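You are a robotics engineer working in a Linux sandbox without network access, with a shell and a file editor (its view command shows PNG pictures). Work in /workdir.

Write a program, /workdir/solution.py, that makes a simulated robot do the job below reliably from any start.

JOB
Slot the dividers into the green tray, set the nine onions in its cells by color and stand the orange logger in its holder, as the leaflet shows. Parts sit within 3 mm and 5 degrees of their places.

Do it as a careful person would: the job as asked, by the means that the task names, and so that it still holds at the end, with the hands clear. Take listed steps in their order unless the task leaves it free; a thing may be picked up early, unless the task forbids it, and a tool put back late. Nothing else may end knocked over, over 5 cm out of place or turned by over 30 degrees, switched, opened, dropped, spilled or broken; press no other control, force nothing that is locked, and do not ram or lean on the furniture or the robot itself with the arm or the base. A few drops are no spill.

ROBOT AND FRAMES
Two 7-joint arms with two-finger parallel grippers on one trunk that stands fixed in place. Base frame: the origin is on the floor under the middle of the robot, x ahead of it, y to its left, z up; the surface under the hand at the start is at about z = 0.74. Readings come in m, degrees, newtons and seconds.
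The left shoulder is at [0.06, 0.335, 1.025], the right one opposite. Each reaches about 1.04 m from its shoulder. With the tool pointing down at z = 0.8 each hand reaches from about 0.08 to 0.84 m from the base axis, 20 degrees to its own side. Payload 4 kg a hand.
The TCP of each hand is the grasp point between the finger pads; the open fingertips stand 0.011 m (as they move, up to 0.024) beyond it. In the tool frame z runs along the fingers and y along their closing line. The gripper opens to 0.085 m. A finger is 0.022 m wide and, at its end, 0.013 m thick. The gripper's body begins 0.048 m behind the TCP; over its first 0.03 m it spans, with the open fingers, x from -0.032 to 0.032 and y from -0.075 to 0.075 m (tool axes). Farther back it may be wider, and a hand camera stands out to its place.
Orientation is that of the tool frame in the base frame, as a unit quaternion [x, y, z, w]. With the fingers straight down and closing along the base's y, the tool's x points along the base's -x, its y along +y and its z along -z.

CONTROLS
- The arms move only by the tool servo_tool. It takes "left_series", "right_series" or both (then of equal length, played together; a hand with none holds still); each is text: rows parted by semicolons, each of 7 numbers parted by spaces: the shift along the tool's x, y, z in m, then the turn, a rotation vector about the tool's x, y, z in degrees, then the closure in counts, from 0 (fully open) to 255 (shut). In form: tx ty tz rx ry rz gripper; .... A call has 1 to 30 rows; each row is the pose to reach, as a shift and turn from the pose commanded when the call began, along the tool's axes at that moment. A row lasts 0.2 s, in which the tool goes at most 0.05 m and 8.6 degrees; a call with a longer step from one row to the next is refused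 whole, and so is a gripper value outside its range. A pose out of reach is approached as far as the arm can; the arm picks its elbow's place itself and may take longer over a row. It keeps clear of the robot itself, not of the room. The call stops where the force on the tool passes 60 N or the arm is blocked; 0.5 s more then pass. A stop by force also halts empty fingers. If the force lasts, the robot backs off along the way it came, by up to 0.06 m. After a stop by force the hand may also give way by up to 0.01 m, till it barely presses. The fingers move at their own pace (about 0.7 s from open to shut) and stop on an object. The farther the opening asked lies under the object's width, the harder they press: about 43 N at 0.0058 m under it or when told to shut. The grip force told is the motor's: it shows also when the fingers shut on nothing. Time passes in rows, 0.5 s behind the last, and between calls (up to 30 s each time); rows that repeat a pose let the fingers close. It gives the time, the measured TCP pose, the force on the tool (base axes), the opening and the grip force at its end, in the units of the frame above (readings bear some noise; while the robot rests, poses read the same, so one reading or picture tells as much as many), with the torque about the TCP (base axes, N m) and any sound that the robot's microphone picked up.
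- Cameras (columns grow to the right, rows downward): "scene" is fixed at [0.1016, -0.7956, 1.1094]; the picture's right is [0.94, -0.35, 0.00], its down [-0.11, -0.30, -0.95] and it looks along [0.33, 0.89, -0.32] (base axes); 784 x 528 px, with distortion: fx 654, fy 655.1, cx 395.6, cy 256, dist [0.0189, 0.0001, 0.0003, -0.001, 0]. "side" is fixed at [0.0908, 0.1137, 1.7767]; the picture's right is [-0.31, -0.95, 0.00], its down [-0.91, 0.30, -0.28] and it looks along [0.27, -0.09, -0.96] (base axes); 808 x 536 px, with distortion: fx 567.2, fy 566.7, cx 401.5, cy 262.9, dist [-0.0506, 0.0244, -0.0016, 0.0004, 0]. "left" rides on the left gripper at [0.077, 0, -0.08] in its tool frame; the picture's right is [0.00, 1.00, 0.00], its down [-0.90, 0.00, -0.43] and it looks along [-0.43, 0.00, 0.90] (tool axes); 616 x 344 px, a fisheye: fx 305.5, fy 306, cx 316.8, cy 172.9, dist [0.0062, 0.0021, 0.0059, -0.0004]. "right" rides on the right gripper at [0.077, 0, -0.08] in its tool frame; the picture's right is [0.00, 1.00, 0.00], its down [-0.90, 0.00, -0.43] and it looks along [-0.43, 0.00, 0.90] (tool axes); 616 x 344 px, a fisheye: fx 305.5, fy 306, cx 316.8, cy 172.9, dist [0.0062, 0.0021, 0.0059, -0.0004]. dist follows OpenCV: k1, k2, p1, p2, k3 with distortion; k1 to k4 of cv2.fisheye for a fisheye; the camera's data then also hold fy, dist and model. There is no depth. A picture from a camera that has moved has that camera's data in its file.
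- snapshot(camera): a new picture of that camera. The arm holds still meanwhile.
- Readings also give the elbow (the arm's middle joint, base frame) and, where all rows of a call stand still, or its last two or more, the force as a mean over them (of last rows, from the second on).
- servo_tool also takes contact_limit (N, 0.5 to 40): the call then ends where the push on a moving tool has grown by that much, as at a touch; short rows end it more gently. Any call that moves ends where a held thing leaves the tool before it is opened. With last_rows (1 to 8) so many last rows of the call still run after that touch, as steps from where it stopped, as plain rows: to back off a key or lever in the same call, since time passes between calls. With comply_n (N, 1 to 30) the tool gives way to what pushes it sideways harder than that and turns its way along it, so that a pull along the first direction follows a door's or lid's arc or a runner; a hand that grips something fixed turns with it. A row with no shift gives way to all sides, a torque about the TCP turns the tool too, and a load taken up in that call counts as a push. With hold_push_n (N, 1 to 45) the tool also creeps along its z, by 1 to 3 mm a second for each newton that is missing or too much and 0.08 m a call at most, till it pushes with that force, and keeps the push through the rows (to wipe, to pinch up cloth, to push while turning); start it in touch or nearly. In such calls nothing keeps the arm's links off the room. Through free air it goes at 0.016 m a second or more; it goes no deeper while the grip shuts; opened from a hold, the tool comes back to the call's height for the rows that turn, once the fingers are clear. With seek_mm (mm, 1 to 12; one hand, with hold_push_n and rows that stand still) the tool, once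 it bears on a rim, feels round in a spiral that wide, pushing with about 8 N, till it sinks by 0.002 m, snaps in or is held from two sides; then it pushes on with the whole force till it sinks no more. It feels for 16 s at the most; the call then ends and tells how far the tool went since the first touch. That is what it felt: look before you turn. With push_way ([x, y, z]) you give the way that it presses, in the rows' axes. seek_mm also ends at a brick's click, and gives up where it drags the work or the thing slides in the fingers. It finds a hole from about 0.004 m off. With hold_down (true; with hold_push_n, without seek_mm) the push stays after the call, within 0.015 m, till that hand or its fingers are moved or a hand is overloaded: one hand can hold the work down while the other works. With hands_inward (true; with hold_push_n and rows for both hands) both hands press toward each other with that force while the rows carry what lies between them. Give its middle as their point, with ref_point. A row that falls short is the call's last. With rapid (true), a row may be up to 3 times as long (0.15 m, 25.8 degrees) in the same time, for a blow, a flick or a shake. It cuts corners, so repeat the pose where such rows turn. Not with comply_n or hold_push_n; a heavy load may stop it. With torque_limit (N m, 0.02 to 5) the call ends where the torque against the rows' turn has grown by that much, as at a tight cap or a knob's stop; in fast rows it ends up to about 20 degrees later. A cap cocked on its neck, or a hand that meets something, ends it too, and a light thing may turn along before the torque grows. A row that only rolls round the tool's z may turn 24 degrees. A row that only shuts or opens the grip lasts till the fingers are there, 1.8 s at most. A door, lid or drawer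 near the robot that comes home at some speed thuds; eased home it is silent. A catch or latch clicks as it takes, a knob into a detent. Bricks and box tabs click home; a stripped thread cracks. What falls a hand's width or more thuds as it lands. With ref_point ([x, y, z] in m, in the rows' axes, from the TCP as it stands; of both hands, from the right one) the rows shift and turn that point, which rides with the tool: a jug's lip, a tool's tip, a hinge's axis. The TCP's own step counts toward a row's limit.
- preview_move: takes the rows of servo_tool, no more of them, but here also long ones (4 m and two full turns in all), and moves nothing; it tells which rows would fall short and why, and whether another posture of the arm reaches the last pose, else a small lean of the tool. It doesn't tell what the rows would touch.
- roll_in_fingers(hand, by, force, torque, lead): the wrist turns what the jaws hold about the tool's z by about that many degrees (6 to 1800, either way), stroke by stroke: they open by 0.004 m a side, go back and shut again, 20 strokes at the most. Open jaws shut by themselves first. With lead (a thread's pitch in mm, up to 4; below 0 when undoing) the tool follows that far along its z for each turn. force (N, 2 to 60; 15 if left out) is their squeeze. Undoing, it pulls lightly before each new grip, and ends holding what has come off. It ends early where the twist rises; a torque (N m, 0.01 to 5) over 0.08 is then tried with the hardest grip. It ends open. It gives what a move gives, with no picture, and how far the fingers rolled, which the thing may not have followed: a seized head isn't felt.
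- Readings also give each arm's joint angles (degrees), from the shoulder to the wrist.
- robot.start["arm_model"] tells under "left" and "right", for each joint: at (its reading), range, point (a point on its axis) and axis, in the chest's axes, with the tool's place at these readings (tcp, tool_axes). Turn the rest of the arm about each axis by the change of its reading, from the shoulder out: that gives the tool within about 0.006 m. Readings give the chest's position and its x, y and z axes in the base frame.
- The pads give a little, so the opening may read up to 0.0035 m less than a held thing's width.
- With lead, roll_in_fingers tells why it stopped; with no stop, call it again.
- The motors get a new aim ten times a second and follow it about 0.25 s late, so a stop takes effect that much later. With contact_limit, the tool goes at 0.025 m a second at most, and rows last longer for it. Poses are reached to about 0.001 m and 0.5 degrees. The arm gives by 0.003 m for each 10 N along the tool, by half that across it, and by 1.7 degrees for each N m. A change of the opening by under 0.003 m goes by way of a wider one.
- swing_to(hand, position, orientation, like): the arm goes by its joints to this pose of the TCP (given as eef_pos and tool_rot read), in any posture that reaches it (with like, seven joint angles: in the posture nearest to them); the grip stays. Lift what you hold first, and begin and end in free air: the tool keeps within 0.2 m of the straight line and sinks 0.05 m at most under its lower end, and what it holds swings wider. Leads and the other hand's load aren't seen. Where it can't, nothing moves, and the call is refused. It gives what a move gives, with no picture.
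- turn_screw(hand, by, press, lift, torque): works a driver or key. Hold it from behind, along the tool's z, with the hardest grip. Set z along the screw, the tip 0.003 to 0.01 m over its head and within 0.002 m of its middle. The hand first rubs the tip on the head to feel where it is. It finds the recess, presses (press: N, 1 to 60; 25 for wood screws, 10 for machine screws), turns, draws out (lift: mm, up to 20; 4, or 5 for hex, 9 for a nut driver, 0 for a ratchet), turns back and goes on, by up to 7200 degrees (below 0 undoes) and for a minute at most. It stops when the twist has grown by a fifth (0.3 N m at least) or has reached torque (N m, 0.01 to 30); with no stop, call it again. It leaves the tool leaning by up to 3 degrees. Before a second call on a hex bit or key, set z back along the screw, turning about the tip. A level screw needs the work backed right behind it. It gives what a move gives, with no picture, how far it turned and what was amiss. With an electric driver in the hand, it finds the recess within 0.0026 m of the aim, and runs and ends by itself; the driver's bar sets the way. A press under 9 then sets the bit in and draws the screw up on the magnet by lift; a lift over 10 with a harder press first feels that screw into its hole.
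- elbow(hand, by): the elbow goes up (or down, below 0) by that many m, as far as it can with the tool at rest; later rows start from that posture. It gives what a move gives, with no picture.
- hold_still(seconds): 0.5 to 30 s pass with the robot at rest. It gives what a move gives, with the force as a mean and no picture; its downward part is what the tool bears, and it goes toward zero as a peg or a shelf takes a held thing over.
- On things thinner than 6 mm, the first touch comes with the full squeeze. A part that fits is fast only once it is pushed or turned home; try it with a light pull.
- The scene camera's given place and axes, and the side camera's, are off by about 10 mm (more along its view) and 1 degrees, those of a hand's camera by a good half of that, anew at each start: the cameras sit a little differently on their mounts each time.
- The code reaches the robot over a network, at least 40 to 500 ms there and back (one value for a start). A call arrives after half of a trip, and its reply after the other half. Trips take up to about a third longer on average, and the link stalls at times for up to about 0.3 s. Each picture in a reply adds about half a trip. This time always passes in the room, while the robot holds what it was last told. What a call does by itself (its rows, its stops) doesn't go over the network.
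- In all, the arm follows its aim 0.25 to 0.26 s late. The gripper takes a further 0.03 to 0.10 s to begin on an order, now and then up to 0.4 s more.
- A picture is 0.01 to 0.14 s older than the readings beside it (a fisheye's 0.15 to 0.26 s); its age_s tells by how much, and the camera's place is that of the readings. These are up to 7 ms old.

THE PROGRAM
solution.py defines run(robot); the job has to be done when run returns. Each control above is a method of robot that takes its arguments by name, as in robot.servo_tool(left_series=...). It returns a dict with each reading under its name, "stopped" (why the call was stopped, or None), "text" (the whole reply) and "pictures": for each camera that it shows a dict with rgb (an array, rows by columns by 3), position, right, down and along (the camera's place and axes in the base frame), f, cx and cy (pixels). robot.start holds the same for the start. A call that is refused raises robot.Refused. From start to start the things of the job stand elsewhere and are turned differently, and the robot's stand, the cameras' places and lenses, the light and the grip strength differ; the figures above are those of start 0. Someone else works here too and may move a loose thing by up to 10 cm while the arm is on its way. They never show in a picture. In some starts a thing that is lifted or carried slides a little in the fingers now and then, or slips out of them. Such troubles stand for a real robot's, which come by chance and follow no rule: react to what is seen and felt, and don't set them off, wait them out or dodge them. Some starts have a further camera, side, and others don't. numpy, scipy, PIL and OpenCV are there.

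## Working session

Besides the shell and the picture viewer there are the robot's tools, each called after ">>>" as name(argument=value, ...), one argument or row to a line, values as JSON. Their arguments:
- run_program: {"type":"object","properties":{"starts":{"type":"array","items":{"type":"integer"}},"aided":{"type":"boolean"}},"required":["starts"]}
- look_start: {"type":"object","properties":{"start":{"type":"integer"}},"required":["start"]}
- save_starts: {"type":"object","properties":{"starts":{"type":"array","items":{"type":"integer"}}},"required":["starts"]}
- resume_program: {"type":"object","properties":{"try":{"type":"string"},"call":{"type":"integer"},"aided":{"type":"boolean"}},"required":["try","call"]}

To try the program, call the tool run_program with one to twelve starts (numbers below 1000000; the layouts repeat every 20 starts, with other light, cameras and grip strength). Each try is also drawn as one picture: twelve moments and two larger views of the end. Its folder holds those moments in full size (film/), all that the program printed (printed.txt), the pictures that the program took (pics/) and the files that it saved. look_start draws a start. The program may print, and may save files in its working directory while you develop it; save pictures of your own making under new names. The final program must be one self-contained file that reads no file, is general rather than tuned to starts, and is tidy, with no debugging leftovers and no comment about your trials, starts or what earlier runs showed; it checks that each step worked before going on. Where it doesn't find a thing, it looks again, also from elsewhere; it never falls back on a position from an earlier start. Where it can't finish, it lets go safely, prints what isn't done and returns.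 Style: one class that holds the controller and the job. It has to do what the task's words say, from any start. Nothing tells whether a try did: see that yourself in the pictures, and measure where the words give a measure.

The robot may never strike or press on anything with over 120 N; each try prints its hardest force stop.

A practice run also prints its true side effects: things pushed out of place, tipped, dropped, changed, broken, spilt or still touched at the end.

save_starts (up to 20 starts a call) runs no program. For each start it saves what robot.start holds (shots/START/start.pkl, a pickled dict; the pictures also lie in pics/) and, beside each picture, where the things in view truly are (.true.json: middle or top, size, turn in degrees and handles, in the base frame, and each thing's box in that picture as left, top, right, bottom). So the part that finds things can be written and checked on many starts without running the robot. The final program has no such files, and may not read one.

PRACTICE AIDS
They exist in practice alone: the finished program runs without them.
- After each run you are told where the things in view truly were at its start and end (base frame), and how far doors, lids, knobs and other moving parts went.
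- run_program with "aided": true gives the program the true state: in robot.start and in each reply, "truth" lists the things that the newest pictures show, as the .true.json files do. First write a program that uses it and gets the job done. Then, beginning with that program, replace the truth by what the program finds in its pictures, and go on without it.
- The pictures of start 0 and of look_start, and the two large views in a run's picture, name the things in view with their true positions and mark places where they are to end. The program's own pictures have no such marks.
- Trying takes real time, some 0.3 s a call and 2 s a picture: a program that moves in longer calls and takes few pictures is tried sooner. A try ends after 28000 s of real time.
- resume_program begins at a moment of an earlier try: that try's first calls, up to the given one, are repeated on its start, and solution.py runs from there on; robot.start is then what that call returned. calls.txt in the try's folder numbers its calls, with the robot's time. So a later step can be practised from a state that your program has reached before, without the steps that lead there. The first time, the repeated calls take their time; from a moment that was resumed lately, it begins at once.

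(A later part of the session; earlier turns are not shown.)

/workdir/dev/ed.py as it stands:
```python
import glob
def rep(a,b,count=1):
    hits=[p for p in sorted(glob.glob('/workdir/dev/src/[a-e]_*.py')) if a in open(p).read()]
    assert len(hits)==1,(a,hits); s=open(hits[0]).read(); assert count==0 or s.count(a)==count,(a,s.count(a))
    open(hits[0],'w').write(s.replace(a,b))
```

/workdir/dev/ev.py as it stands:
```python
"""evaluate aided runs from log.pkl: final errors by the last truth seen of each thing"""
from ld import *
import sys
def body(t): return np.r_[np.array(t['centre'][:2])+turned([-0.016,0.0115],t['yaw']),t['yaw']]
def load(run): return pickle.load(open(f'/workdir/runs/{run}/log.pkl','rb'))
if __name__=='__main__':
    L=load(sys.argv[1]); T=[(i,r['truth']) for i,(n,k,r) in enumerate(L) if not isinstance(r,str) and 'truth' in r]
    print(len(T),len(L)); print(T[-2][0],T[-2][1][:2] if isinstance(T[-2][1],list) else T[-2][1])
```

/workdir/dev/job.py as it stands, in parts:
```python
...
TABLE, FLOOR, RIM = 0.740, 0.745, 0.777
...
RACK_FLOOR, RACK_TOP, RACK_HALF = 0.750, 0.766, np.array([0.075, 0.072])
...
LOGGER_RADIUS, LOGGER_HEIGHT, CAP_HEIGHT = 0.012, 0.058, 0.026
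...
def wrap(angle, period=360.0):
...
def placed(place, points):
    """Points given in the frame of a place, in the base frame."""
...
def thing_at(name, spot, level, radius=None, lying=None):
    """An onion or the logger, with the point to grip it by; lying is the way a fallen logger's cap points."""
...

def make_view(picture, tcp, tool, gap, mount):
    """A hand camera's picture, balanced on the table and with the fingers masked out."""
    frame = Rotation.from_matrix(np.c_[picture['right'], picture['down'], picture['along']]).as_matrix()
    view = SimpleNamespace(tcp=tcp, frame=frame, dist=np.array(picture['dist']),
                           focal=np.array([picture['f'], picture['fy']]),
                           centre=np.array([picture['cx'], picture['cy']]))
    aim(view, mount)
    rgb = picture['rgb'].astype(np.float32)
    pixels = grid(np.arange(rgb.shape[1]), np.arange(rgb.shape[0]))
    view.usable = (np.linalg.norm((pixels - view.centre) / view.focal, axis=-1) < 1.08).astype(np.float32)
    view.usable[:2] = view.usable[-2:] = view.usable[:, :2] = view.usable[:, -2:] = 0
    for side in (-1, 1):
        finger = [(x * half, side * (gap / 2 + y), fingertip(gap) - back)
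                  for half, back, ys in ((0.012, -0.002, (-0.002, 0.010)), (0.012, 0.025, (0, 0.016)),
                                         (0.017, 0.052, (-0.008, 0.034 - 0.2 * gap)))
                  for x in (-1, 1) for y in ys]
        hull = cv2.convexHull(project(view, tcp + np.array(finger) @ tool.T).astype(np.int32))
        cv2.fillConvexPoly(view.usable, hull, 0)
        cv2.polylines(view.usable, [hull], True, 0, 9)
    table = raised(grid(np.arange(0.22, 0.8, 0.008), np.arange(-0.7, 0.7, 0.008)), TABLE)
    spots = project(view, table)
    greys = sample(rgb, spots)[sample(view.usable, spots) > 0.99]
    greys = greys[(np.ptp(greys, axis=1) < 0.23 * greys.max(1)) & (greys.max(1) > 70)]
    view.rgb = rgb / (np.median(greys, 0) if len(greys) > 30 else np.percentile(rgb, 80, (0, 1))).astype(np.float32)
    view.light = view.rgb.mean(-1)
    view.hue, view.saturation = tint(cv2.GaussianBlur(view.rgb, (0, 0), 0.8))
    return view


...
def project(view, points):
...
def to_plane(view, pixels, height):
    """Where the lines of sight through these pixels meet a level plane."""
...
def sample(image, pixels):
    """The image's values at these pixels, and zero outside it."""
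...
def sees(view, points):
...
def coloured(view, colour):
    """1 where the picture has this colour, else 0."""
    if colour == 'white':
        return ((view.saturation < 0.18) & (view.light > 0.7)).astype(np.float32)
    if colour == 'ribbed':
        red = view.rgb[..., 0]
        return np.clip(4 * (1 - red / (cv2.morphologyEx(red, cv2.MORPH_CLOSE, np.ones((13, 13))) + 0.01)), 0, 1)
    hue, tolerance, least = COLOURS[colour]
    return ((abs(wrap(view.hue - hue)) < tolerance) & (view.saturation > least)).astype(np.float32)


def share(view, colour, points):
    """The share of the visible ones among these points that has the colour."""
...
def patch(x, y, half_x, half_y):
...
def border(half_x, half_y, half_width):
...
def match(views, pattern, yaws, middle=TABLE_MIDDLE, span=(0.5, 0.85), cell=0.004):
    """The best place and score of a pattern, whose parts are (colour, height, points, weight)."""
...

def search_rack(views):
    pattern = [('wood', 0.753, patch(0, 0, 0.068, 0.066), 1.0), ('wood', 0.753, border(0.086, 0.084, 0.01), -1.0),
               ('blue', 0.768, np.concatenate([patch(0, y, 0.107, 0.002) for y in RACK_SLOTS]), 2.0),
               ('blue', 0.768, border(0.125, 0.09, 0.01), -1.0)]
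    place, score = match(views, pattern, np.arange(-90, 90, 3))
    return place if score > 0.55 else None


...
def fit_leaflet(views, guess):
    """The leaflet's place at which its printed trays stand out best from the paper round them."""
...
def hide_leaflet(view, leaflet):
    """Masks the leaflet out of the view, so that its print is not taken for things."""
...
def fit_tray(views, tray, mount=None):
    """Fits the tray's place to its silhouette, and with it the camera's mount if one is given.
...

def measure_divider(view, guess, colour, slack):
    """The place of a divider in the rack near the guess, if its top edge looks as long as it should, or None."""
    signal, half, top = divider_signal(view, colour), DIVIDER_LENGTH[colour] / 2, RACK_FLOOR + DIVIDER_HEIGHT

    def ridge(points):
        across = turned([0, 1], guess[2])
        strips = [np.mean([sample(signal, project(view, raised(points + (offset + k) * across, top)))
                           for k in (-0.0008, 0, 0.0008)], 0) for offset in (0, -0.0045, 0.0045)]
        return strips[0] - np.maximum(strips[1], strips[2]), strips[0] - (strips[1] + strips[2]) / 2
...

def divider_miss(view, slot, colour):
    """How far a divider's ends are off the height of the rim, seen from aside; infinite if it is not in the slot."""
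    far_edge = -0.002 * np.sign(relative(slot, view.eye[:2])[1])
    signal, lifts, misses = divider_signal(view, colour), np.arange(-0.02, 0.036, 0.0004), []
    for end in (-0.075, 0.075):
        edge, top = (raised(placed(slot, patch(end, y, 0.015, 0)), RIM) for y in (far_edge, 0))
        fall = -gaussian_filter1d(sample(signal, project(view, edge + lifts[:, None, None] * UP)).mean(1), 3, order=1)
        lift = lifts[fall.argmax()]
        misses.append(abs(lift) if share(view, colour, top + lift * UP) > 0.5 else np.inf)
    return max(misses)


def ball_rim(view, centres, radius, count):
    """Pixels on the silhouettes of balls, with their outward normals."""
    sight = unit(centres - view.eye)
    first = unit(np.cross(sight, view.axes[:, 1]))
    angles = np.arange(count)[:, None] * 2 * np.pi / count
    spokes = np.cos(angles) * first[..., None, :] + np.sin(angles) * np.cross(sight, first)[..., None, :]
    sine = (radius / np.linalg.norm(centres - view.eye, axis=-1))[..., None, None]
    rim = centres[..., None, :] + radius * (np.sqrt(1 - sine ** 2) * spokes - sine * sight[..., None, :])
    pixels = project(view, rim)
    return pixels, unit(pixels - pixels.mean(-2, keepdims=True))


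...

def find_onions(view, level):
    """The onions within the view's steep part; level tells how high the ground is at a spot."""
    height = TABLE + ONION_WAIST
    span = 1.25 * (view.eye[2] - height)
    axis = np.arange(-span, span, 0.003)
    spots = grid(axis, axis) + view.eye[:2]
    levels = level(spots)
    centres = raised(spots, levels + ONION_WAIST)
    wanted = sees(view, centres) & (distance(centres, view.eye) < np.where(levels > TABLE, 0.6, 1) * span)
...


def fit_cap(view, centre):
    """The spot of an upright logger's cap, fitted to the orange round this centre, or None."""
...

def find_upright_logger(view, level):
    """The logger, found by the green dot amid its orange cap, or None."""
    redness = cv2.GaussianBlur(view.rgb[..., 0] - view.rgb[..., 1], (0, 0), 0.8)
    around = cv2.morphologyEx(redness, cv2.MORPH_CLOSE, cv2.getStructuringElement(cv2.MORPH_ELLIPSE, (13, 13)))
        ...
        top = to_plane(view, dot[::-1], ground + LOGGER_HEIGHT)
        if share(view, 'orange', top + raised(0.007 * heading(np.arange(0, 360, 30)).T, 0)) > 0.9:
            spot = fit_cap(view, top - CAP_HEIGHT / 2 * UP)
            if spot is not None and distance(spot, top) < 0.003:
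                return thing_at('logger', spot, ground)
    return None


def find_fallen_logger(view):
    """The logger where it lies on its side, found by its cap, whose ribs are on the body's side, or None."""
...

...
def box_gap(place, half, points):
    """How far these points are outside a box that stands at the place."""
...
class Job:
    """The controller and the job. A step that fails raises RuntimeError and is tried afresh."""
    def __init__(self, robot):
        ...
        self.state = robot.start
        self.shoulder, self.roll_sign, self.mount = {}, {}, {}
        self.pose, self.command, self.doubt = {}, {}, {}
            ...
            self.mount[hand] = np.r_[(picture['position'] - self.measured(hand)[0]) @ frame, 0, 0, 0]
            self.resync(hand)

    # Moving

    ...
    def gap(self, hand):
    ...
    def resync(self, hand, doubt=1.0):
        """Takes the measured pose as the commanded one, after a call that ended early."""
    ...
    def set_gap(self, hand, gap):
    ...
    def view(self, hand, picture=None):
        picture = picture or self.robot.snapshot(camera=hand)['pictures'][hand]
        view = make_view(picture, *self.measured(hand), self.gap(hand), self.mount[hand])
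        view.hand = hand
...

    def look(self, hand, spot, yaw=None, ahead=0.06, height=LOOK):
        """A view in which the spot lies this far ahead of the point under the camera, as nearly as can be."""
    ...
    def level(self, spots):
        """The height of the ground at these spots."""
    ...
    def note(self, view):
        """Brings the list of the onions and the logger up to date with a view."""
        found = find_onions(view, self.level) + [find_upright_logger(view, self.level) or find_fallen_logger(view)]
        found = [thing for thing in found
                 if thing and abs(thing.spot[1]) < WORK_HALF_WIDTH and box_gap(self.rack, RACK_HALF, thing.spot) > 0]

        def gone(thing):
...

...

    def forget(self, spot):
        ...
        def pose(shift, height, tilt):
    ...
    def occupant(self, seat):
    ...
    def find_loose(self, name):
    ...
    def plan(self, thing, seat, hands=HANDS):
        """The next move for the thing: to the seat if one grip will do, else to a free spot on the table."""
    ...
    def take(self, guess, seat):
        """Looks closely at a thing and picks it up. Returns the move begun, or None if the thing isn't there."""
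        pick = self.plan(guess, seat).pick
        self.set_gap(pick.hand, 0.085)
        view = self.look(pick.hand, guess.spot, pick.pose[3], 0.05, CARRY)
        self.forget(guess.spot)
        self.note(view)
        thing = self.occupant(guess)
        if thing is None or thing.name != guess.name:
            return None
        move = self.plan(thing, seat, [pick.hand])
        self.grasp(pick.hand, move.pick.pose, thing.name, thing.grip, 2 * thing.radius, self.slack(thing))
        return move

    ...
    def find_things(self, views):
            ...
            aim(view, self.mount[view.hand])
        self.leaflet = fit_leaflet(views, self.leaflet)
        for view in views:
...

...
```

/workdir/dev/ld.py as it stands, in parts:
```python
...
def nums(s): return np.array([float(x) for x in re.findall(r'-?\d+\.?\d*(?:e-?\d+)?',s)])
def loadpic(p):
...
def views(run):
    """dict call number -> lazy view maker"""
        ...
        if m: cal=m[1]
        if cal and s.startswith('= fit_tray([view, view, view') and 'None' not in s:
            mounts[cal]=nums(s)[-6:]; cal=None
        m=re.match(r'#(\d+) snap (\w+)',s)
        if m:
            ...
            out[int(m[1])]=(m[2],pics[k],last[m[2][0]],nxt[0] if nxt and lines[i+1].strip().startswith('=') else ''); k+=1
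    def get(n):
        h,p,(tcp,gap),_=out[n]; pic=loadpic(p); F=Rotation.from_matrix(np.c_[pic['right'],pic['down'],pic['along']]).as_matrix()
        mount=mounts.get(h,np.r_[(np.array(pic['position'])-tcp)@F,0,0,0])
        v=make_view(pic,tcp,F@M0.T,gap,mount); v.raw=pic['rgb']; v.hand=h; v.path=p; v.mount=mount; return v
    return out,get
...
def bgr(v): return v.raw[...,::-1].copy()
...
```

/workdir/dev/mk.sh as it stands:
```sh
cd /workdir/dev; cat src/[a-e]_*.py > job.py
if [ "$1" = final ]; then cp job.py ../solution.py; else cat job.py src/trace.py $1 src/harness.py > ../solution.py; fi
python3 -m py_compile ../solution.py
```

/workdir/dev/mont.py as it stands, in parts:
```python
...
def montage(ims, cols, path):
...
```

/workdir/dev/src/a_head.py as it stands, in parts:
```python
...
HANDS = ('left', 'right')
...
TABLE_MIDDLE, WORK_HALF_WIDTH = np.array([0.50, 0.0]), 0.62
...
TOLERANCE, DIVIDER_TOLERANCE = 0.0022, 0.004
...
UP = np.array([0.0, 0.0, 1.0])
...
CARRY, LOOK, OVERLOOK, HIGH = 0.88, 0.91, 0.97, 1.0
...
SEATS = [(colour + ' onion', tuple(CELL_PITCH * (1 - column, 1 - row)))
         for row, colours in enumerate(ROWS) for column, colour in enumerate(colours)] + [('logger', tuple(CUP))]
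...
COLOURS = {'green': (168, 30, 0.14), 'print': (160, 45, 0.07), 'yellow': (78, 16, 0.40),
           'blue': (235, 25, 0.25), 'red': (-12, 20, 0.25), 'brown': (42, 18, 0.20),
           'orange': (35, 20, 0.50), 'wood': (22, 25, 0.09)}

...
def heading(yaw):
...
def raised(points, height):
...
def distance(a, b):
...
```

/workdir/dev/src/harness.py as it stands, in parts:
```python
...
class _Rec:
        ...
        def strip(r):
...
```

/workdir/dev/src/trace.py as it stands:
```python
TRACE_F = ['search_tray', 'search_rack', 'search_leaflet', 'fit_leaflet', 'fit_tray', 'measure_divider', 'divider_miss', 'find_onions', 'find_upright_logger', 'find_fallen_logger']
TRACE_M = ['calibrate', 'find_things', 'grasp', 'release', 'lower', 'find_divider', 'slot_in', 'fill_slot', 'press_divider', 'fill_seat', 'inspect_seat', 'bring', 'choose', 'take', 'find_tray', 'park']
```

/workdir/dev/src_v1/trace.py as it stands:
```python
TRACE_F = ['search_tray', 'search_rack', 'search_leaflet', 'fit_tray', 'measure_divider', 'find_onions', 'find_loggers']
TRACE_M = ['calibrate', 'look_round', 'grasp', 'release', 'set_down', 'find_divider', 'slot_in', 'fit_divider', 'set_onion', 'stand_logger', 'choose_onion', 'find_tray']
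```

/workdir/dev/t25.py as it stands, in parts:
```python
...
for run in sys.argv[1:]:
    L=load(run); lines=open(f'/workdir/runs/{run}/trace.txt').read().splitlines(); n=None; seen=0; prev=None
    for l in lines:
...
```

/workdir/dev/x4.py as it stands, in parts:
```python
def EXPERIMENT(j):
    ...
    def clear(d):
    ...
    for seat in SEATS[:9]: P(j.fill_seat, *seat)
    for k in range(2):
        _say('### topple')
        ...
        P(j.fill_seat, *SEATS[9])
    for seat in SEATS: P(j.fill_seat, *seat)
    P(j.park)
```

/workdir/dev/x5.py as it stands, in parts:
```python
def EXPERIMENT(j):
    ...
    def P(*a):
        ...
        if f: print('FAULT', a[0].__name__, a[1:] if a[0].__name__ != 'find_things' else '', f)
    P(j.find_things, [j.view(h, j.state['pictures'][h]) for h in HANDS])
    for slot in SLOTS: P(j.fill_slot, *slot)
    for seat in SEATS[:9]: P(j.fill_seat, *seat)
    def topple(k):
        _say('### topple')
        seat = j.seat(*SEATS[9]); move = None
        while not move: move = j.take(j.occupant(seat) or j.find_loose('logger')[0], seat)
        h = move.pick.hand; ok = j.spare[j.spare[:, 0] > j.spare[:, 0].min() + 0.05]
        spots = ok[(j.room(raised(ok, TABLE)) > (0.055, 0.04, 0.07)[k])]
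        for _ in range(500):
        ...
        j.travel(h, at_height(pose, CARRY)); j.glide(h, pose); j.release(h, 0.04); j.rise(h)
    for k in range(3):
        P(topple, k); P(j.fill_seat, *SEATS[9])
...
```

```bash
cd /workdir/dev; python3 - <<'E'
from ed import rep
rep('''def make_view(picture, tcp, tool, gap, mount):
    """A hand camera's picture, balanced on the table and with the fingers masked out."""
''','''def make_view(picture, tcp, tool, gap, mount, cast):
    """A hand camera's picture with the fingers masked out, balanced on the table, whose colour is about the cast."""
''')
rep('''    spots = project(view, table)
    greys = sample(rgb, spots)[sample(view.usable, spots) > 0.99]
    greys = greys[(np.ptp(greys, axis=1) < 0.23 * greys.max(1)) & (greys.max(1) > 70)]
    view.rgb = rgb / (np.median(greys, 0) if len(greys) > 30 else np.percentile(rgb, 80, (0, 1))).astype(np.float32)
''','''    greys = sample(rgb, project(view, table))[sees(view, table)] / cast
    greys = greys[(np.ptp(greys, axis=1) < 0.14 * greys.max(1)) & (greys.max(1) > 0.45)]
    view.rgb = rgb / (cast * (np.median(greys, 0) if len(greys) > 30 else 1)).astype(np.float32)
''')
rep("self.shoulder, self.roll_sign, self.mount = {}, {}, {}","self.shoulder, self.roll_sign, self.mount, self.cast = {}, {}, {}, {}")
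rep("""            self.resync(hand)

    # Moving""","""            self.cast[hand] = np.percentile(picture['rgb'], 75, (0, 1))
            self.resync(hand)

    # Moving""")
rep("self.gap(hand), self.mount[hand])","self.gap(hand), self.mount[hand], self.cast[hand])")
rep("    sine = (radius / np.linalg.norm(centres - view.eye, axis=-1))[..., None, None]","    sine = np.clip(radius / np.linalg.norm(centres - view.eye, axis=-1), -1, 1)[..., None, None]")
rep("if share(view, 'orange', top + raised(","if share(view, 'shiny orange', top + raised(")
rep("'orange': (35, 20, 0.50), 'wood'","'orange': (35, 20, 0.50), 'shiny orange': (38, 25, 0.25), 'wood'")
rep('''        view = self.look(pick.hand, guess.spot, pick.pose[3], 0.05, CARRY)
        self.forget(guess.spot)
        self.note(view)
        thing = self.occupant(guess)
        if thing is None or thing.name != guess.name:
''','''        self.forget(guess.spot)
        for ahead, height in ((0.05, CARRY), (0.0, LOOK), (0.06, OVERLOOK)):
            self.note(self.look(pick.hand, guess.spot, pick.pose[3], ahead, height))
            thing = self.occupant(guess)
            if thing:
                break
        if thing is None or thing.name != guess.name:
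''')
E
sh mk.sh x5.py
python3 - <<'E'
import re
s=open('/workdir/dev/ld.py').read()
s=s.replace("    def get(n):\n        h,p,(tcp,gap),_=out[n]; pic=loadpic(p);","    starts={h:loadpic(d+'/pics/000_%s.png'%h)['rgb'] for h in HANDS}\n    def get(n,aug=lambda x:x):\n        h,p,(tcp,gap),_=out[n]; pic=loadpic(p); pic['rgb']=aug(pic['rgb']);")
s=s.replace("gap,mount); v.raw","gap,mount,np.percentile(aug(starts[h]),75,(0,1))); v.raw")
open('/workdir/dev/ld.py','w').write(s)
E
cat > t29.py <<'E'
from ld import *
R=[]
for n in sorted(int(x) for x in os.listdir('../shots')):
    s=pickle.load(open(f'../shots/{n}/start.pkl','rb')); j=Job(SimpleNamespace(start=s))
    for h in HANDS:
        p=s['pictures'][h]; v=j.view(h,p); d=np.median((p['rgb'][100:200,200:400]+1e-3)/(v.rgb[100:200,200:400]+1e-5),(0,1))/j.cast[h]; R.append([d[1],d[0]/d[1],d[2]/d[1]])
print(np.percentile(R,[0,5,50,95,100],axis=0))
E
python3 t29.py
cat > rob.py <<'E'
"""re-run the recorded detector calls on altered pictures; report what changes"""
from ev import *
from collections import Counter
rng=np.random.default_rng(1)
def A(gain=(1,1,1),blur=0,noise=0,norm=None):
    def f(x):
        y=x.astype(np.float32)*np.array(gain,np.float32)
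        if blur: y=cv2.GaussianBlur(y,(0,0),blur)
        if noise: y=y+rng.normal(0,noise,y.shape)
        return np.clip(np.round(y),0,255).astype(np.uint8)
    return f
AUG={'none':A(),'warm':A((1.14,1,.86)),'cool':A((.9,1,1.14)),'bright':A((1.25,1.2,1.15)),'dark':A((.6,.6,.6),noise=2),'blur':A(blur=1.0),'noise':A(noise=5)}
def lev(tray):
    j=SimpleNamespace(tray=tray); return lambda s: Job.level(j,s)
def test(run,augs,limit=150,stride=1,kinds='tomdl'):
    out,get=views(run); L=load(run); lines=open(f'/workdir/runs/{run}/trace.txt').read().splitlines(); C=Counter(); bad=[]; tray=leaf=None; calls={}; n=None
    for l in lines:
        s=l.strip(); m=re.match(r'#(\d+) snap',s)
        if m: n=int(m[1])
        if s.startswith('= fit_leaflet'): leaf=nums(s)[-3:]
        if s.startswith('= fit_tray') and '-> None' not in s: tray=nums(s.split('->')[1])[:3]
        if s.startswith('> fill_slot') and not calls: calls[-1]=None
        if calls and s.startswith('= '): calls.setdefault(n,[]).append((s,tray,leaf))
    calls.pop(-1,None); seen=set(); ns=[]
    for n in calls:
        key=(out[n][0],)+tuple(np.round(out[n][2][0],2))+(round(out[n][2][1],2),n//25 if n<420 else 0)
        if key not in seen: ns.append(n); seen.add(key)
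    for n in ns[:limit:stride]:
        T=L[n][2].get('truth',[])
        for a in augs:
            v=get(n,AUG[a]); hide_leaflet(v,calls[n][0][2])
            for s,tray,leaf in calls[n]:
                head,res=s.split(' -> '); err=None; k=head[2:head.index('(')]
                if k=='fit_tray' and 't' in kinds and res!='None':
                    r=fit_tray([v],nums(head)); err='none' if r is None else '%.1fmm'%(1e3*distance(r[0],tray)) if distance(r[0],tray)>0.0006 else ''
                elif k=='measure_divider' and 'm' in kinds:
                    g=nums(head); r=measure_divider(v,g[:3],'white' if 'white' in head else 'blue',g[3])
                    err=('' if res=='None' else 'none') if r is None else '' if res=='None' or distance(r,nums(res))<0.0012 else '%.1fmm'%(1e3*distance(r,nums(res)))
                elif k=='divider_miss' and 'd' in kinds:
                    r=divider_miss(v,nums(head),'white' if 'white' in head else 'blue'); o=float(res); err='' if (r>DIVIDER_TOLERANCE)==(o>DIVIDER_TOLERANCE) and np.isinf(r)==np.isinf(o) else '%s %.4f was %.4f'%(head[-6:],r,o)
                elif k=='search_rack' and 'm' in kinds:
                    r=search_rack([v]); err=('' if res=='None' else 'none') if r is None else '' if res=='None' or distance(r,nums(res))<0.009 else 'off'
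                elif k=='find_onions' and 'o' in kinds:
                    r=find_onions(v,lev(tray)); err=''; O=[t for t in T if 'onion' in t['name'] and t['centre'][2]<0.78]
                    for t in O:
                        d=distance(t['centre'],v.eye)/(v.eye[2]-0.76); hit=[x for x in r if distance(x.spot,t['centre'])<0.008]
                        if d<0.4 and sample(v.usable,ball_rim(v,np.array(t['centre']),0.026,16)[0]).min()>0.99:
                            C[a,'onion']+=1
                            if not hit: err+=' miss %s'%t['name'][6:9]
                            elif distance(hit[0].spot,t['centre'])>0.0018: err+=' off%.1f %s'%(1e3*distance(hit[0].spot,t['centre']),t['name'][6:9])
                        if hit and hit[0].name!=t['name'][6:]: err+=' colour %s as %s'%(t['name'][6:9],hit[0].name)
                    for x in r:
                        if abs(x.spot[1])<WORK_HALF_WIDTH and not any(distance(x.spot,t['centre'])<0.012 for t in O): err+=' FP %s %s'%(x.name,np.round(x.spot,2))
                elif k=='find_upright_logger' and 'l' in kinds:
                    r=find_upright_logger(v,lev(tray)) or find_fallen_logger(v); t=[t for t in T if 'logger' in t['name']]; err=''
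                    if t and t[0]['centre'][2]<0.78:
                        t=t[0]; up=t['centre'][2]>0.76; c=np.array(t['centre']); 
                        near=distance(c,v.eye)/(v.eye[2]-0.76)<0.5 and sample(v.usable,ball_rim(v,c+[0,0,0.015*up],0.02 if up else 0.034,16)[0]).min()>0.99
                        if near: C[a,'up' if up else 'fallen']+=1
                        if r is None: err=('miss up' if up else 'miss fallen') if near else ''
                        elif (r.lying is None)!=up: err='wrong state, up=%s'%up
                        elif up and distance(r.spot,c)>(0.0018 if near else 0.005): err='off %.1f'%(1e3*distance(r.spot,c))
                        elif not up and distance(r.spot-0.016*heading(r.lying),c)>0.007: err='fallen off %.0f near=%s'%(1e3*distance(r.spot-0.016*heading(r.lying),c),near)
                    elif r is not None and not t: err='FP %s'%np.round(r.spot,2)
                if err is not None: C[a,k]+=1
                if err: bad.append((a,k,n,err.strip()))
    print(run,{k[1]:c for k,c in C.items() if k[0]==augs[0]})
    G={}
    for a,k,n,e in bad: G.setdefault((a,k),[]).append('%d:%s'%(n,e))
    for (a,k),e in G.items(): print('   ',a,k,len(e),'; '.join(e[:5])[:230])
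if __name__=='__main__':
    augs=list(AUG) if sys.argv[1]=='all' else sys.argv[1].split(',')
    for run in sys.argv[4:]: test(os.path.basename(run),augs,stride=int(sys.argv[2]),kinds=sys.argv[3])
E
export OMP_NUM_THREADS=1; (time python3 rob.py none 1 tomdl 017_start101 017_start103 017_start106 > /tmp/a.txt 2>&1 & python3 rob.py none 1 tomdl 017_start111 017_start112 > /tmp/b.txt 2>&1; wait); cat /tmp/a.txt /tmp/b.txt
```

```text
[[0.9164 0.9591 0.9877]
 [0.9413 0.974  0.9924]
 [0.9685 0.9921 0.9984]
 [0.989  1.0002 1.0039]
 [0.9964 1.0041 1.0113]]
017_start101 {'fit_tray': 50, 'divider_miss': 8, 'search_rack': 4, 'measure_divider': 4, 'find_onions': 49, 'find_upright_logger': 49, 'onion': 22, 'up': 9, 'fallen': 6}
    none find_onions 3 253:FP brown onion [0.45 0.34]; 319:FP brown onion [0.45 0.34]; 339:FP brown onion [0.45 0.34]
    none find_upright_logger 1 497:fallen off 28 near=True
017_start103 {'fit_tray': 50, 'divider_miss': 8, 'search_rack': 4, 'measure_divider': 4, 'find_onions': 71, 'find_upright_logger': 71, 'onion': 42, 'up': 16, 'fallen': 5}
    none find_onions 2 414:FP brown onion [0.44 0.42]; 441:FP white onion [ 0.48 -0.26]
    none find_upright_logger 1 441:miss fallen
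017_start106 {'fit_tray': 50, 'divider_miss': 8, 'search_rack': 4, 'measure_divider': 4, 'find_onions': 66, 'find_upright_logger': 66, 'onion': 29, 'up': 25, 'fallen': 6}
    none find_onions 6 251:off1.9 red; 377:FP brown onion [0.47 0.48]; 387:FP brown onion [0.47 0.49]; 5208:FP white onion [0.56 0.14]; 5211:FP brown onion [0.47 0.48]
    none find_upright_logger 1 5232:miss fallen
017_start111 {'fit_tray': 46, 'divider_miss': 8, 'search_rack': 4, 'measure_divider': 4, 'find_onions': 63, 'find_upright_logger': 63, 'onion': 35, 'up': 8, 'fallen': 5}
    none find_upright_logger 2 377:fallen off 9 near=False; 459:miss fallen
    none find_onions 3 444:FP brown onion [0.5  0.44]; 454:FP brown onion [0.37 0.39]; 465:FP white onion [ 0.48 -0.19]
017_start112 {'fit_tray': 50, 'divider_miss': 8, 'search_rack': 4, 'measure_divider': 4, 'find_onions': 59, 'find_upright_logger': 59, 'onion': 31, 'up': 21, 'fallen': 4}
    none find_onions 5 160:FP white onion [ 0.41 -0.18]; 162:FP brown onion [0.54 0.26]; 352:FP brown onion [0.53 0.36]; 377:FP brown onion [0.53 0.36]; 422:FP brown onion [0.53 0.36]
real	4m19.387s
user	4m0.671s
sys	0m5.688s
```

```bash
cd /workdir/dev; python3 - <<'E'
from ev import *
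ims=[];ims2=[]
for run,n in (('017_start101',497),('017_start103',441),('017_start106',5232),('017_start111',459)):
    out,get=views(run); v=get(n); t=[t for t in load(run)[n][2]['truth'] if 'logger' in t['name']][0]
    c=np.round(project(v,np.array(t['centre']))).astype(int); 
    def crop(im): return cv2.resize(cv2.getRectSubPix(im,(100,100),tuple(map(float,c))),None,fx=3,fy=3,interpolation=cv2.INTER_CUBIC)
    ims.append(crop(bgr(v))); ims2.append(crop((np.dstack([coloured(v,'white')*.4,coloured(v,'ribbed'),coloured(v,'orange')])*255).astype(np.uint8)))
    print(run,n,v.tcp,t['centre'],t['yaw'],distance(t['centre'],v.eye)/(v.eye[2]-.752))
montage(ims+ims2,4,'../view/a.png')
E
```

```text
017_start101 497 [ 0.4612 -0.2901  0.8793] [0.452, -0.283, 0.752] -180.0 0.29546883416777475
017_start103 441 [ 0.4843 -0.3016  0.9684] [0.463, -0.262, 0.752] 91.0 0.3493696033031599
017_start106 5232 [ 0.3238 -0.1734  0.8797] [0.36, -0.144, 0.752] 129.0 0.16591635838328547
017_start111 459 [ 0.4847 -0.1073  0.9716] [0.466, -0.186, 0.752] -87.0 0.473304595913933
```

View /workdir/view/a.png

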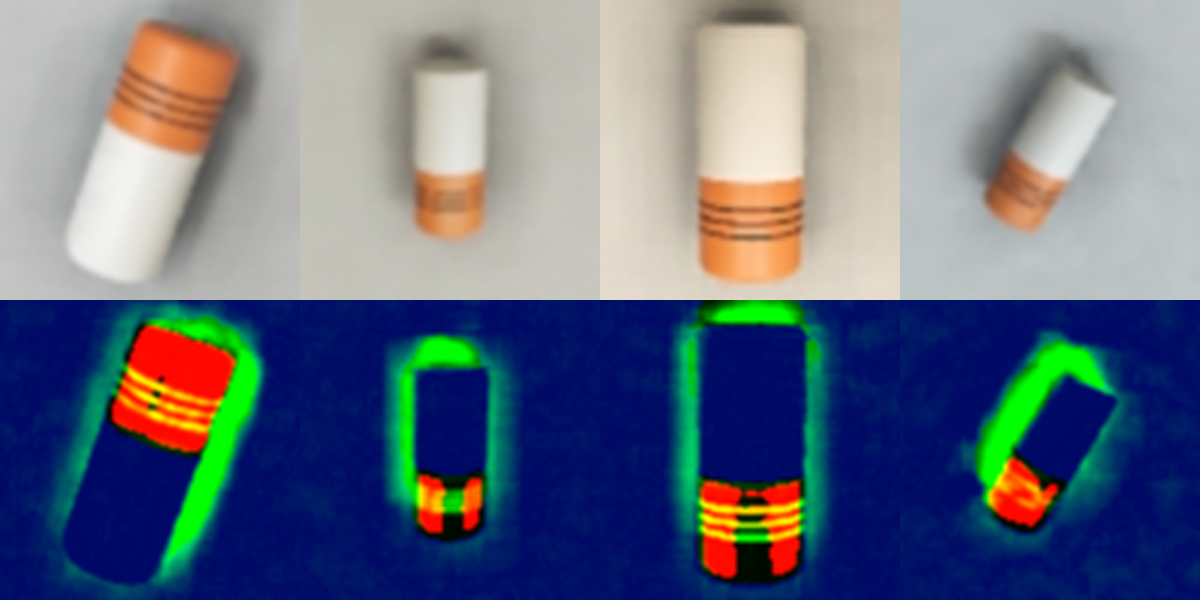

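```bash
cd /workdir/dev; python3 - <<'E'
from ed import rep
rep("if share(view, 'shiny orange', top + raised(","if share(view, 'orange', top + raised(")
rep("'orange': (35, 20, 0.50), 'shiny orange': (38, 25, 0.25), 'wood'","'orange': (38, 25, 0.25), 'wood'")
rep('''    """1 where the picture has this colour, else 0."""
''','''    """1 where the picture has this colour, else 0; for 'light', its brightness."""
    if colour == 'light':
        return view.light
''')
rep('''    if colour == 'ribbed':
        red = view.rgb[..., 0]
        return np.clip(4 * (1 - red / (cv2.morphologyEx(red, cv2.MORPH_CLOSE, np.ones((13, 13))) + 0.01)), 0, 1)
''','')
s=open('src/b_vision.py').read(); i=s.index('def find_fallen_logger')
s=s[:i]+'''def find_fallen_loggers(view):
    """What looks like the logger on its side: an orange cap and a bright body between its shadows."""
    axis, found = TABLE + LOGGER_RADIUS, []
    pattern = [('orange', axis, patch(0, 0, 0.012, 0.011), 1.0), ('orange', axis, border(0.018, 0.017, 0.002), -1.0),
               ('light', axis, patch(-0.029, 0, 0.012, 0.008), 2.0)]
    pattern += [('light', axis, patch(-0.029, side * 0.015, 0.012, 0), -1.0) for side in (-1, 1)]
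    mask = cv2.morphologyEx(coloured(view, 'orange') * view.usable, cv2.MORPH_CLOSE, np.ones((5, 5)))
    _, _, stats, middles = cv2.connectedComponentsWithStats(mask.astype(np.uint8))
    for spot, pixels in zip(to_plane(view, middles[1:], axis), stats[1:, cv2.CC_STAT_AREA]):
        area = pixels * (np.linalg.norm(spot - view.eye) / view.focal[0]) ** 2
        if 4e-4 < area < 11e-4 and distance(spot, view.eye) < 0.8 * (view.eye[2] - axis):
            place, score = match([view], pattern, np.arange(0, 360, 5), spot[:2], (0.055, 0.055), 0.001)
            DEBUG.append((place, score, area))
            if score > 1.2 and sees(view, raised(placed(place, patch(-0.016, 0, 0.029, 0.016)), axis)).all():
                found.append(thing_at('logger', place[:2], TABLE, lying=place[2]))
    return found
DEBUG = []
'''
open('src/b_vision.py','w').write(s)
rep('''        found = find_onions(view, self.level) + [find_upright_logger(view, self.level) or find_fallen_logger(view)]
        found = [thing for thing in found
                 if thing and abs(thing.spot[1]) < WORK_HALF_WIDTH and box_gap(self.rack, RACK_HALF, thing.spot) > 0]
''','''        found = find_onions(view, self.level) + (find_upright_loggers(view, self.level) or find_fallen_loggers(view))
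        found = [thing for thing in found
                 if abs(thing.spot[1]) < WORK_HALF_WIDTH and box_gap(self.rack, RACK_HALF, thing.spot) > 0]
''')
rep('''def find_upright_logger(view, level):
    """The logger, found by the green dot amid its orange cap, or None."""
''','''def find_upright_loggers(view, level):
    """What looks like the upright logger: a green dot amid an orange cap."""
''')
rep('''                return thing_at('logger', spot, ground)
    return None
''','''                return [thing_at('logger', spot, ground)]
    return []
''')
E
sed -i "s/'find_upright_logger', 'find_fallen_logger'/'find_upright_loggers', 'find_fallen_loggers'/" src/trace.py
sh mk.sh x5.py
cat > t31.py <<'E'
from rob import *
import job
for run in sys.argv[1:]:
    out,get=views(run); L=load(run); seen=set(); TP=[];FP=[]; tr=open(f'/workdir/runs/{run}/trace.txt').read(); rack=nums(re.findall(r'= search_rack.*-> (\[.*)',tr)[0]); leaf=nums(re.findall(r'= fit_leaflet.*-> (\[.*)',tr)[-1])
    for n in out:
        key=(out[n][0],)+tuple(np.round(out[n][2][0],2))+(n//25 if n<420 else 0,)
        if key in seen: continue
        seen.add(key); v=get(n); hide_leaflet(v,leaf); job.DEBUG.clear(); t=[t for t in L[n][2]['truth'] if 'logger' in t['name']]
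        tray=[t for t in L[n][2]['truth'] if 'tray' in t['name']]
        if tray: lv=lev(body(tray[0]))
        if n>17 and find_upright_loggers(v,lv): continue
        r=find_fallen_loggers(v)
        for p,s,a in job.DEBUG:
            if box_gap(rack,RACK_HALF,p[:2])<0: continue
            if t and t[0]['centre'][2]<0.76 and distance(p,t[0]['centre'])<0.025:
                e=placed(p,[-0.016,0])-t[0]['centre'][:2]; TP.append('%.2f(%.0f,%.0f,a%.0f)'%(s,1e3*np.linalg.norm(e),wrap(p[2]-t[0]['yaw']-90,90),a*1e4))
            elif s>0.9: FP.append('%d:%.2f(%.2f,%.2f)%s'%(n,s,*p[:2],'!' if any(distance(x.spot,p)<1e-6 for x in r) else ''))
    print(run,'TP',*TP,'\n   FP',*FP)
E
export OMP_NUM_THREADS=1; (python3 t31.py 017_start101 017_start103 017_start106 > /tmp/a.txt 2>&1 & python3 t31.py 017_start111 017_start112 > /tmp/b.txt 2>&1; wait); cat /tmp/a.txt /tmp/b.txt
```

```text
017_start101 TP 2.32(3,-3,a8) 1.75(0,2,a6) 1.57(2,0,a7) 1.45(1,0,a7) 1.69(0,0,a7) 1.79(1,0,a6) 1.87(9,2,a5) 1.87(6,-3,a5) 1.89(0,2,a7) 1.91(1,0,a6) 1.95(1,0,a6) 1.62(1,-2,a6) 
   FP 6:1.82(0.27,-0.21) 13:1.22(0.61,0.38)! 15:1.22(0.64,0.44) 19:1.53(0.45,0.29) 207:1.50(0.45,-0.04)! 227:1.46(0.45,-0.05)! 278:1.79(0.26,-0.20) 472:1.32(0.45,-0.05)!
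017_start103 TP 1.39(2,-1,a7) 1.60(4,-1,a5) 1.85(1,-1,a7) 1.82(2,-1,a7) 1.70(0,0,a7) 1.60(11,-32,a6) 1.56(1,-2,a7) 
   FP 6:1.56(0.58,-0.22) 13:1.66(0.53,0.22) 15:1.25(0.53,0.19)! 184:1.68(0.53,0.23) 501:1.53(0.53,-0.12) 562:1.35(0.38,0.08)! 568:1.52(0.39,-0.11)
017_start106 TP 1.99(5,2,a6) 1.70(1,2,a7) 1.44(3,1,a6) 1.63(2,1,a6) 1.71(0,1,a7) 2.42(5,5,a6) 1.73(0,0,a7) 2.13(4,1,a8) 1.79(0,1,a7) 
   FP 7:1.46(0.29,-0.12) 12:1.28(0.57,0.24)! 14:1.20(0.59,0.30) 232:1.45(0.48,-0.18) 287:1.53(0.40,0.15)! 5355:1.63(0.45,0.14) 5361:1.46(0.37,0.27)
017_start111 TP 1.87(8,-25,a7) 1.81(1,0,a6) 1.74(37,-43,a6) 1.58(6,-3,a5) 1.59(1,-3,a7) 1.79(3,2,a6) 1.82(1,-3,a7) 1.75(1,1,a7) 
   FP 11:1.49(0.54,-0.04) 13:1.25(0.71,0.25) 320:1.50(0.41,0.23) 340:1.46(0.42,0.23)
017_start112 TP 1.96(5,3,a6) 1.82(1,-2,a7) 2.71(6,2,a6) 1.78(1,-3,a7) 1.56(4,0,a6) 1.84(2,-3,a8) 1.84(3,-3,a8) 1.66(1,-3,a7) 
   FP 37:1.44(0.65,0.20) 41:1.37(0.56,0.29)! 60:1.44(0.65,0.20) 67:1.77(0.65,0.13) 89:1.67(0.57,-0.13) 112:1.59(0.57,-0.13) 3034:1.28(0.52,-0.02) 3121:1.28(0.52,-0.02)
```

```bash
cd /workdir/dev; python3 - <<'E'
from ed import rep
rep("            DEBUG.append((place, score, area))\n","")
rep("DEBUG = []\n","")
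rep("def find_fallen_loggers(view):","def find_fallen_loggers(view, level):")
rep("""        if 4e-4 < area < 11e-4 and distance(spot, view.eye) < 0.8 * (view.eye[2] - axis):""","""        if 4e-4 < area < 11e-4 and distance(spot, view.eye) < 0.7 * (view.eye[2] - axis) and level(spot[:2]) == TABLE:""")
rep("if score > 1.2 and sees","if score > 1.35 and sees")
rep('''        found = find_onions(view, self.level) + (find_upright_loggers(view, self.level) or find_fallen_loggers(view))
        found = [thing for thing in found
''','''        loggers = find_upright_loggers(view, self.level) or find_fallen_loggers(view, self.level)
        found = [thing for thing in find_onions(view, self.level) + loggers
''')
rep('''        pick = self.plan(guess, seat).pick
        self.set_gap(pick.hand, 0.085)
        self.forget(guess.spot)
''','''        self.forget(guess.spot)
        pick = self.plan(guess, seat).pick
        self.set_gap(pick.hand, 0.085)
''')
s=open('rob.py').read()
s=s.replace("r=find_upright_logger(v,lev(tray)) or find_fallen_logger(v);","r=(find_upright_loggers(v,lev(tray)) or [x for x in find_fallen_loggers(v,lev(tray)) if box_gap(rack,RACK_HALF,x.spot)>0] or [None])[0];").replace("k=='find_upright_logger'","k.startswith('find_upright_logger')")
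s=s.replace("if abs(x.spot[1])<WORK_HALF_WIDTH and","if abs(x.spot[1])<WORK_HALF_WIDTH and box_gap(rack,RACK_HALF,x.spot)>0 and")
s=s.replace("    calls.pop(-1,None);","    rack=nums(re.findall(r'= search_rack.*-> (\\[.*)','\\n'.join(lines))[0]); calls.pop(-1,None);")
open('rob.py','w').write(s)
s=open('x5.py').read()
s=s.replace("        while not move: move = j.take(j.occupant(seat) or j.find_loose('logger')[0], seat)\n","        move = j.take(j.occupant(seat) or j.find_loose('logger')[0], seat)\n        if not move: raise RuntimeError('no logger to topple')\n")
s=s.replace("    P(j.find_things, [j.view(h, j.state['pictures'][h]) for h in HANDS])\n","    P(j.find_things, [j.view(h, j.state['pictures'][h]) for h in HANDS])\n    if j.rack is None: return\n")
open('x5.py','w').write(s)
E
sh mk.sh x5.py
export OMP_NUM_THREADS=1; (python3 rob.py warm,cool,bright,dark,blur,noise 2 tomdl 017_start103 017_start106 > /tmp/a.txt 2>&1 & python3 rob.py warm,cool,bright,dark,blur,noise 2 tomdl 017_start111 017_start112 > /tmp/b.txt 2>&1; wait); cat /tmp/a.txt /tmp/b.txt
```

```text
017_start103 {'fit_tray': 28, 'divider_miss': 4, 'measure_divider': 2, 'search_rack': 2, 'find_onions': 36, 'find_upright_logger': 36, 'onion': 20, 'up': 8, 'fallen': 1}
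    warm fit_tray 2 37:1.2mm; 60:none
    bright fit_tray 3 37:none; 60:1.2mm; 196:0.6mm
    dark fit_tray 2 37:1.1mm; 60:1.3mm
    blur fit_tray 2 37:0.9mm; 564:none
    noise fit_tray 4 37:none; 60:2.2mm; 241:none; 564:0.6mm
    cool fit_tray 1 60:0.7mm
    bright find_onions 3 299:miss bro; 316:miss bro; 568:miss whi
    bright find_upright_logger 1 353:miss up
    noise find_onions 1 422:FP brown onion [0.41 0.34]
017_start106 {'fit_tray': 30, 'divider_miss': 4, 'measure_divider': 2, 'search_rack': 2, 'find_onions': 30, 'find_upright_logger': 30, 'onion': 9, 'up': 12, 'fallen': 3}
    bright fit_tray 4 60:none; 196:1.6mm; 300:0.6mm; 312:0.9mm
    warm find_onions 3 162:FP brown onion [0.56 0.29]; 251:off1.9 red; 5208:FP white onion [0.56 0.14]
    dark fit_tray 1 196:0.6mm
    cool find_onions 1 251:off1.9 red
    bright find_onions 2 251:off1.9 red; 5208:FP white onion [0.56 0.14]
    blur find_onions 1 251:off1.8 red
    noise fit_tray 1 251:none
    noise find_onions 2 251:off1.9 red; 5208:FP white onion [0.56 0.14]
017_start111 {'fit_tray': 26, 'divider_miss': 4, 'measure_divider': 2, 'search_rack': 2, 'find_onions': 31, 'find_upright_logger': 31, 'onion': 18, 'up': 4, 'fallen': 2}
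    noise fit_tray 6 60:none; 153:none; 163:none; 175:none; 340:none
    warm find_onions 1 465:FP white onion [ 0.48 -0.19]
    cool find_onions 1 465:FP white onion [ 0.48 -0.19]
    bright find_onions 1 465:FP white onion [ 0.48 -0.19]
    dark find_onions 1 465:FP white onion [ 0.48 -0.19]
    blur find_onions 1 465:FP white onion [ 0.48 -0.19]
    noise find_onions 1 465:FP white onion [ 0.48 -0.19]
017_start112 {'fit_tray': 27, 'divider_miss': 4, 'measure_divider': 2, 'search_rack': 2, 'find_onions': 25, 'find_upright_logger': 25, 'up': 11, 'fallen': 3, 'onion': 4}
    noise fit_tray 3 60:none; 198:0.7mm; 3036:0.6mm
    bright find_onions 1 140:FP white onion [ 0.41 -0.18]
    blur find_onions 2 140:FP white onion [ 0.41 -0.18]; 3040:FP white onion [0.65 0.17]
    noise find_onions 1 140:FP white onion [ 0.41 -0.18]
    warm find_onions 1 162:FP red onion [ 0.32 -0.15]
    blur fit_tray 1 3036:none
    cool find_onions 1 3040:FP white onion [0.65 0.17]
    dark find_onions 1 3040:FP white onion [0.65 0.17]
```

```bash
cd /workdir/dev; python3 - <<'E'
from rob import *
run='017_start103'; out,get=views(run); L=load(run); ims=[]
for n,name in ((299,'brown'),(316,'brown'),(568,'white o'),(353,'logger')):
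    v=get(n,AUG['bright']); t=min((t for t in L[n][2]['truth'] if name in t['name']),key=lambda t:distance(t['centre'],v.eye)); c=np.array(t['centre'])
    if name=='logger': c[2]+=0.029; pts=project(v,c+raised(0.007*heading(np.arange(0,360,30)).T,0)); print(fit_cap(v,c-0.013*UP),c)
    else: pts=np.concatenate([ball_rim(v,c-[0,0,.002],p*0.0238,24)[0] for p in(.4,.6,.8)])
    print(n,'hue',np.percentile(sample(v.hue,pts),[5,30,70,95]).round(),'sat',np.percentile(sample(v.saturation,pts),[5,30,70,95]).round(2),'raw',np.median(sample(v.raw,pts),0),'div',np.median(v.raw/(v.rgb+1e-6),(0,1)).round())
    ims.append(cv2.resize(cv2.getRectSubPix(bgr(v),(130,130),tuple(map(float,project(v,c)))),None,fx=2,fy=2))
montage(ims,4,'../view/a.png')
E
```

```text
299 hue [32. 48. 69. 82.] sat [0.27 0.42 0.53 0.62] raw [255. 190.  94.] div [255. 235. 194.]
316 hue [28. 40. 66. 82.] sat [0.21 0.42 0.54 0.6 ] raw [255.  176.   83.5] div [243. 220. 179.]
568 hue [-159. -116.   82.  155.] sat [0.05 0.09 0.16 0.22] raw [255.  255.  211.5] div [246. 223. 184.]
[0.5243 0.2216] [0.525 0.222 0.798]
353 hue [57. 58. 64. 69.] sat [0.32 0.37 0.49 0.52] raw [255. 195. 102.] div [255. 236. 195.]
```

View /workdir/view/a.png

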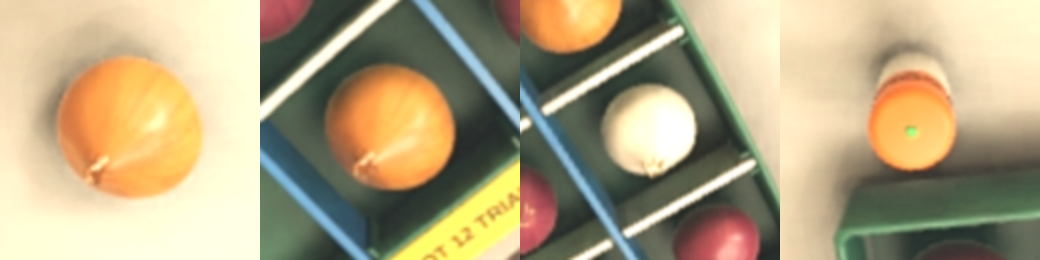

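```bash
cd /workdir/dev; python3 - <<'E'
from ed import rep
rep("'brown': (42, 18, 0.20)","'brown': (50, 26, 0.20)")
rep("'orange': (38, 25, 0.25)","'orange': (42, 28, 0.25)")
s=open('x5.py').read()
s=s.replace("    for seat in SEATS[:9]: P(j.fill_seat, *seat)\n","    for seat in SEATS: P(j.fill_seat, *seat)\n").replace("for k in range(3):","for k in range(2):")
open('x5.py','w').write(s)
E
sh mk.sh x5.py
```

```text
(no output)
```

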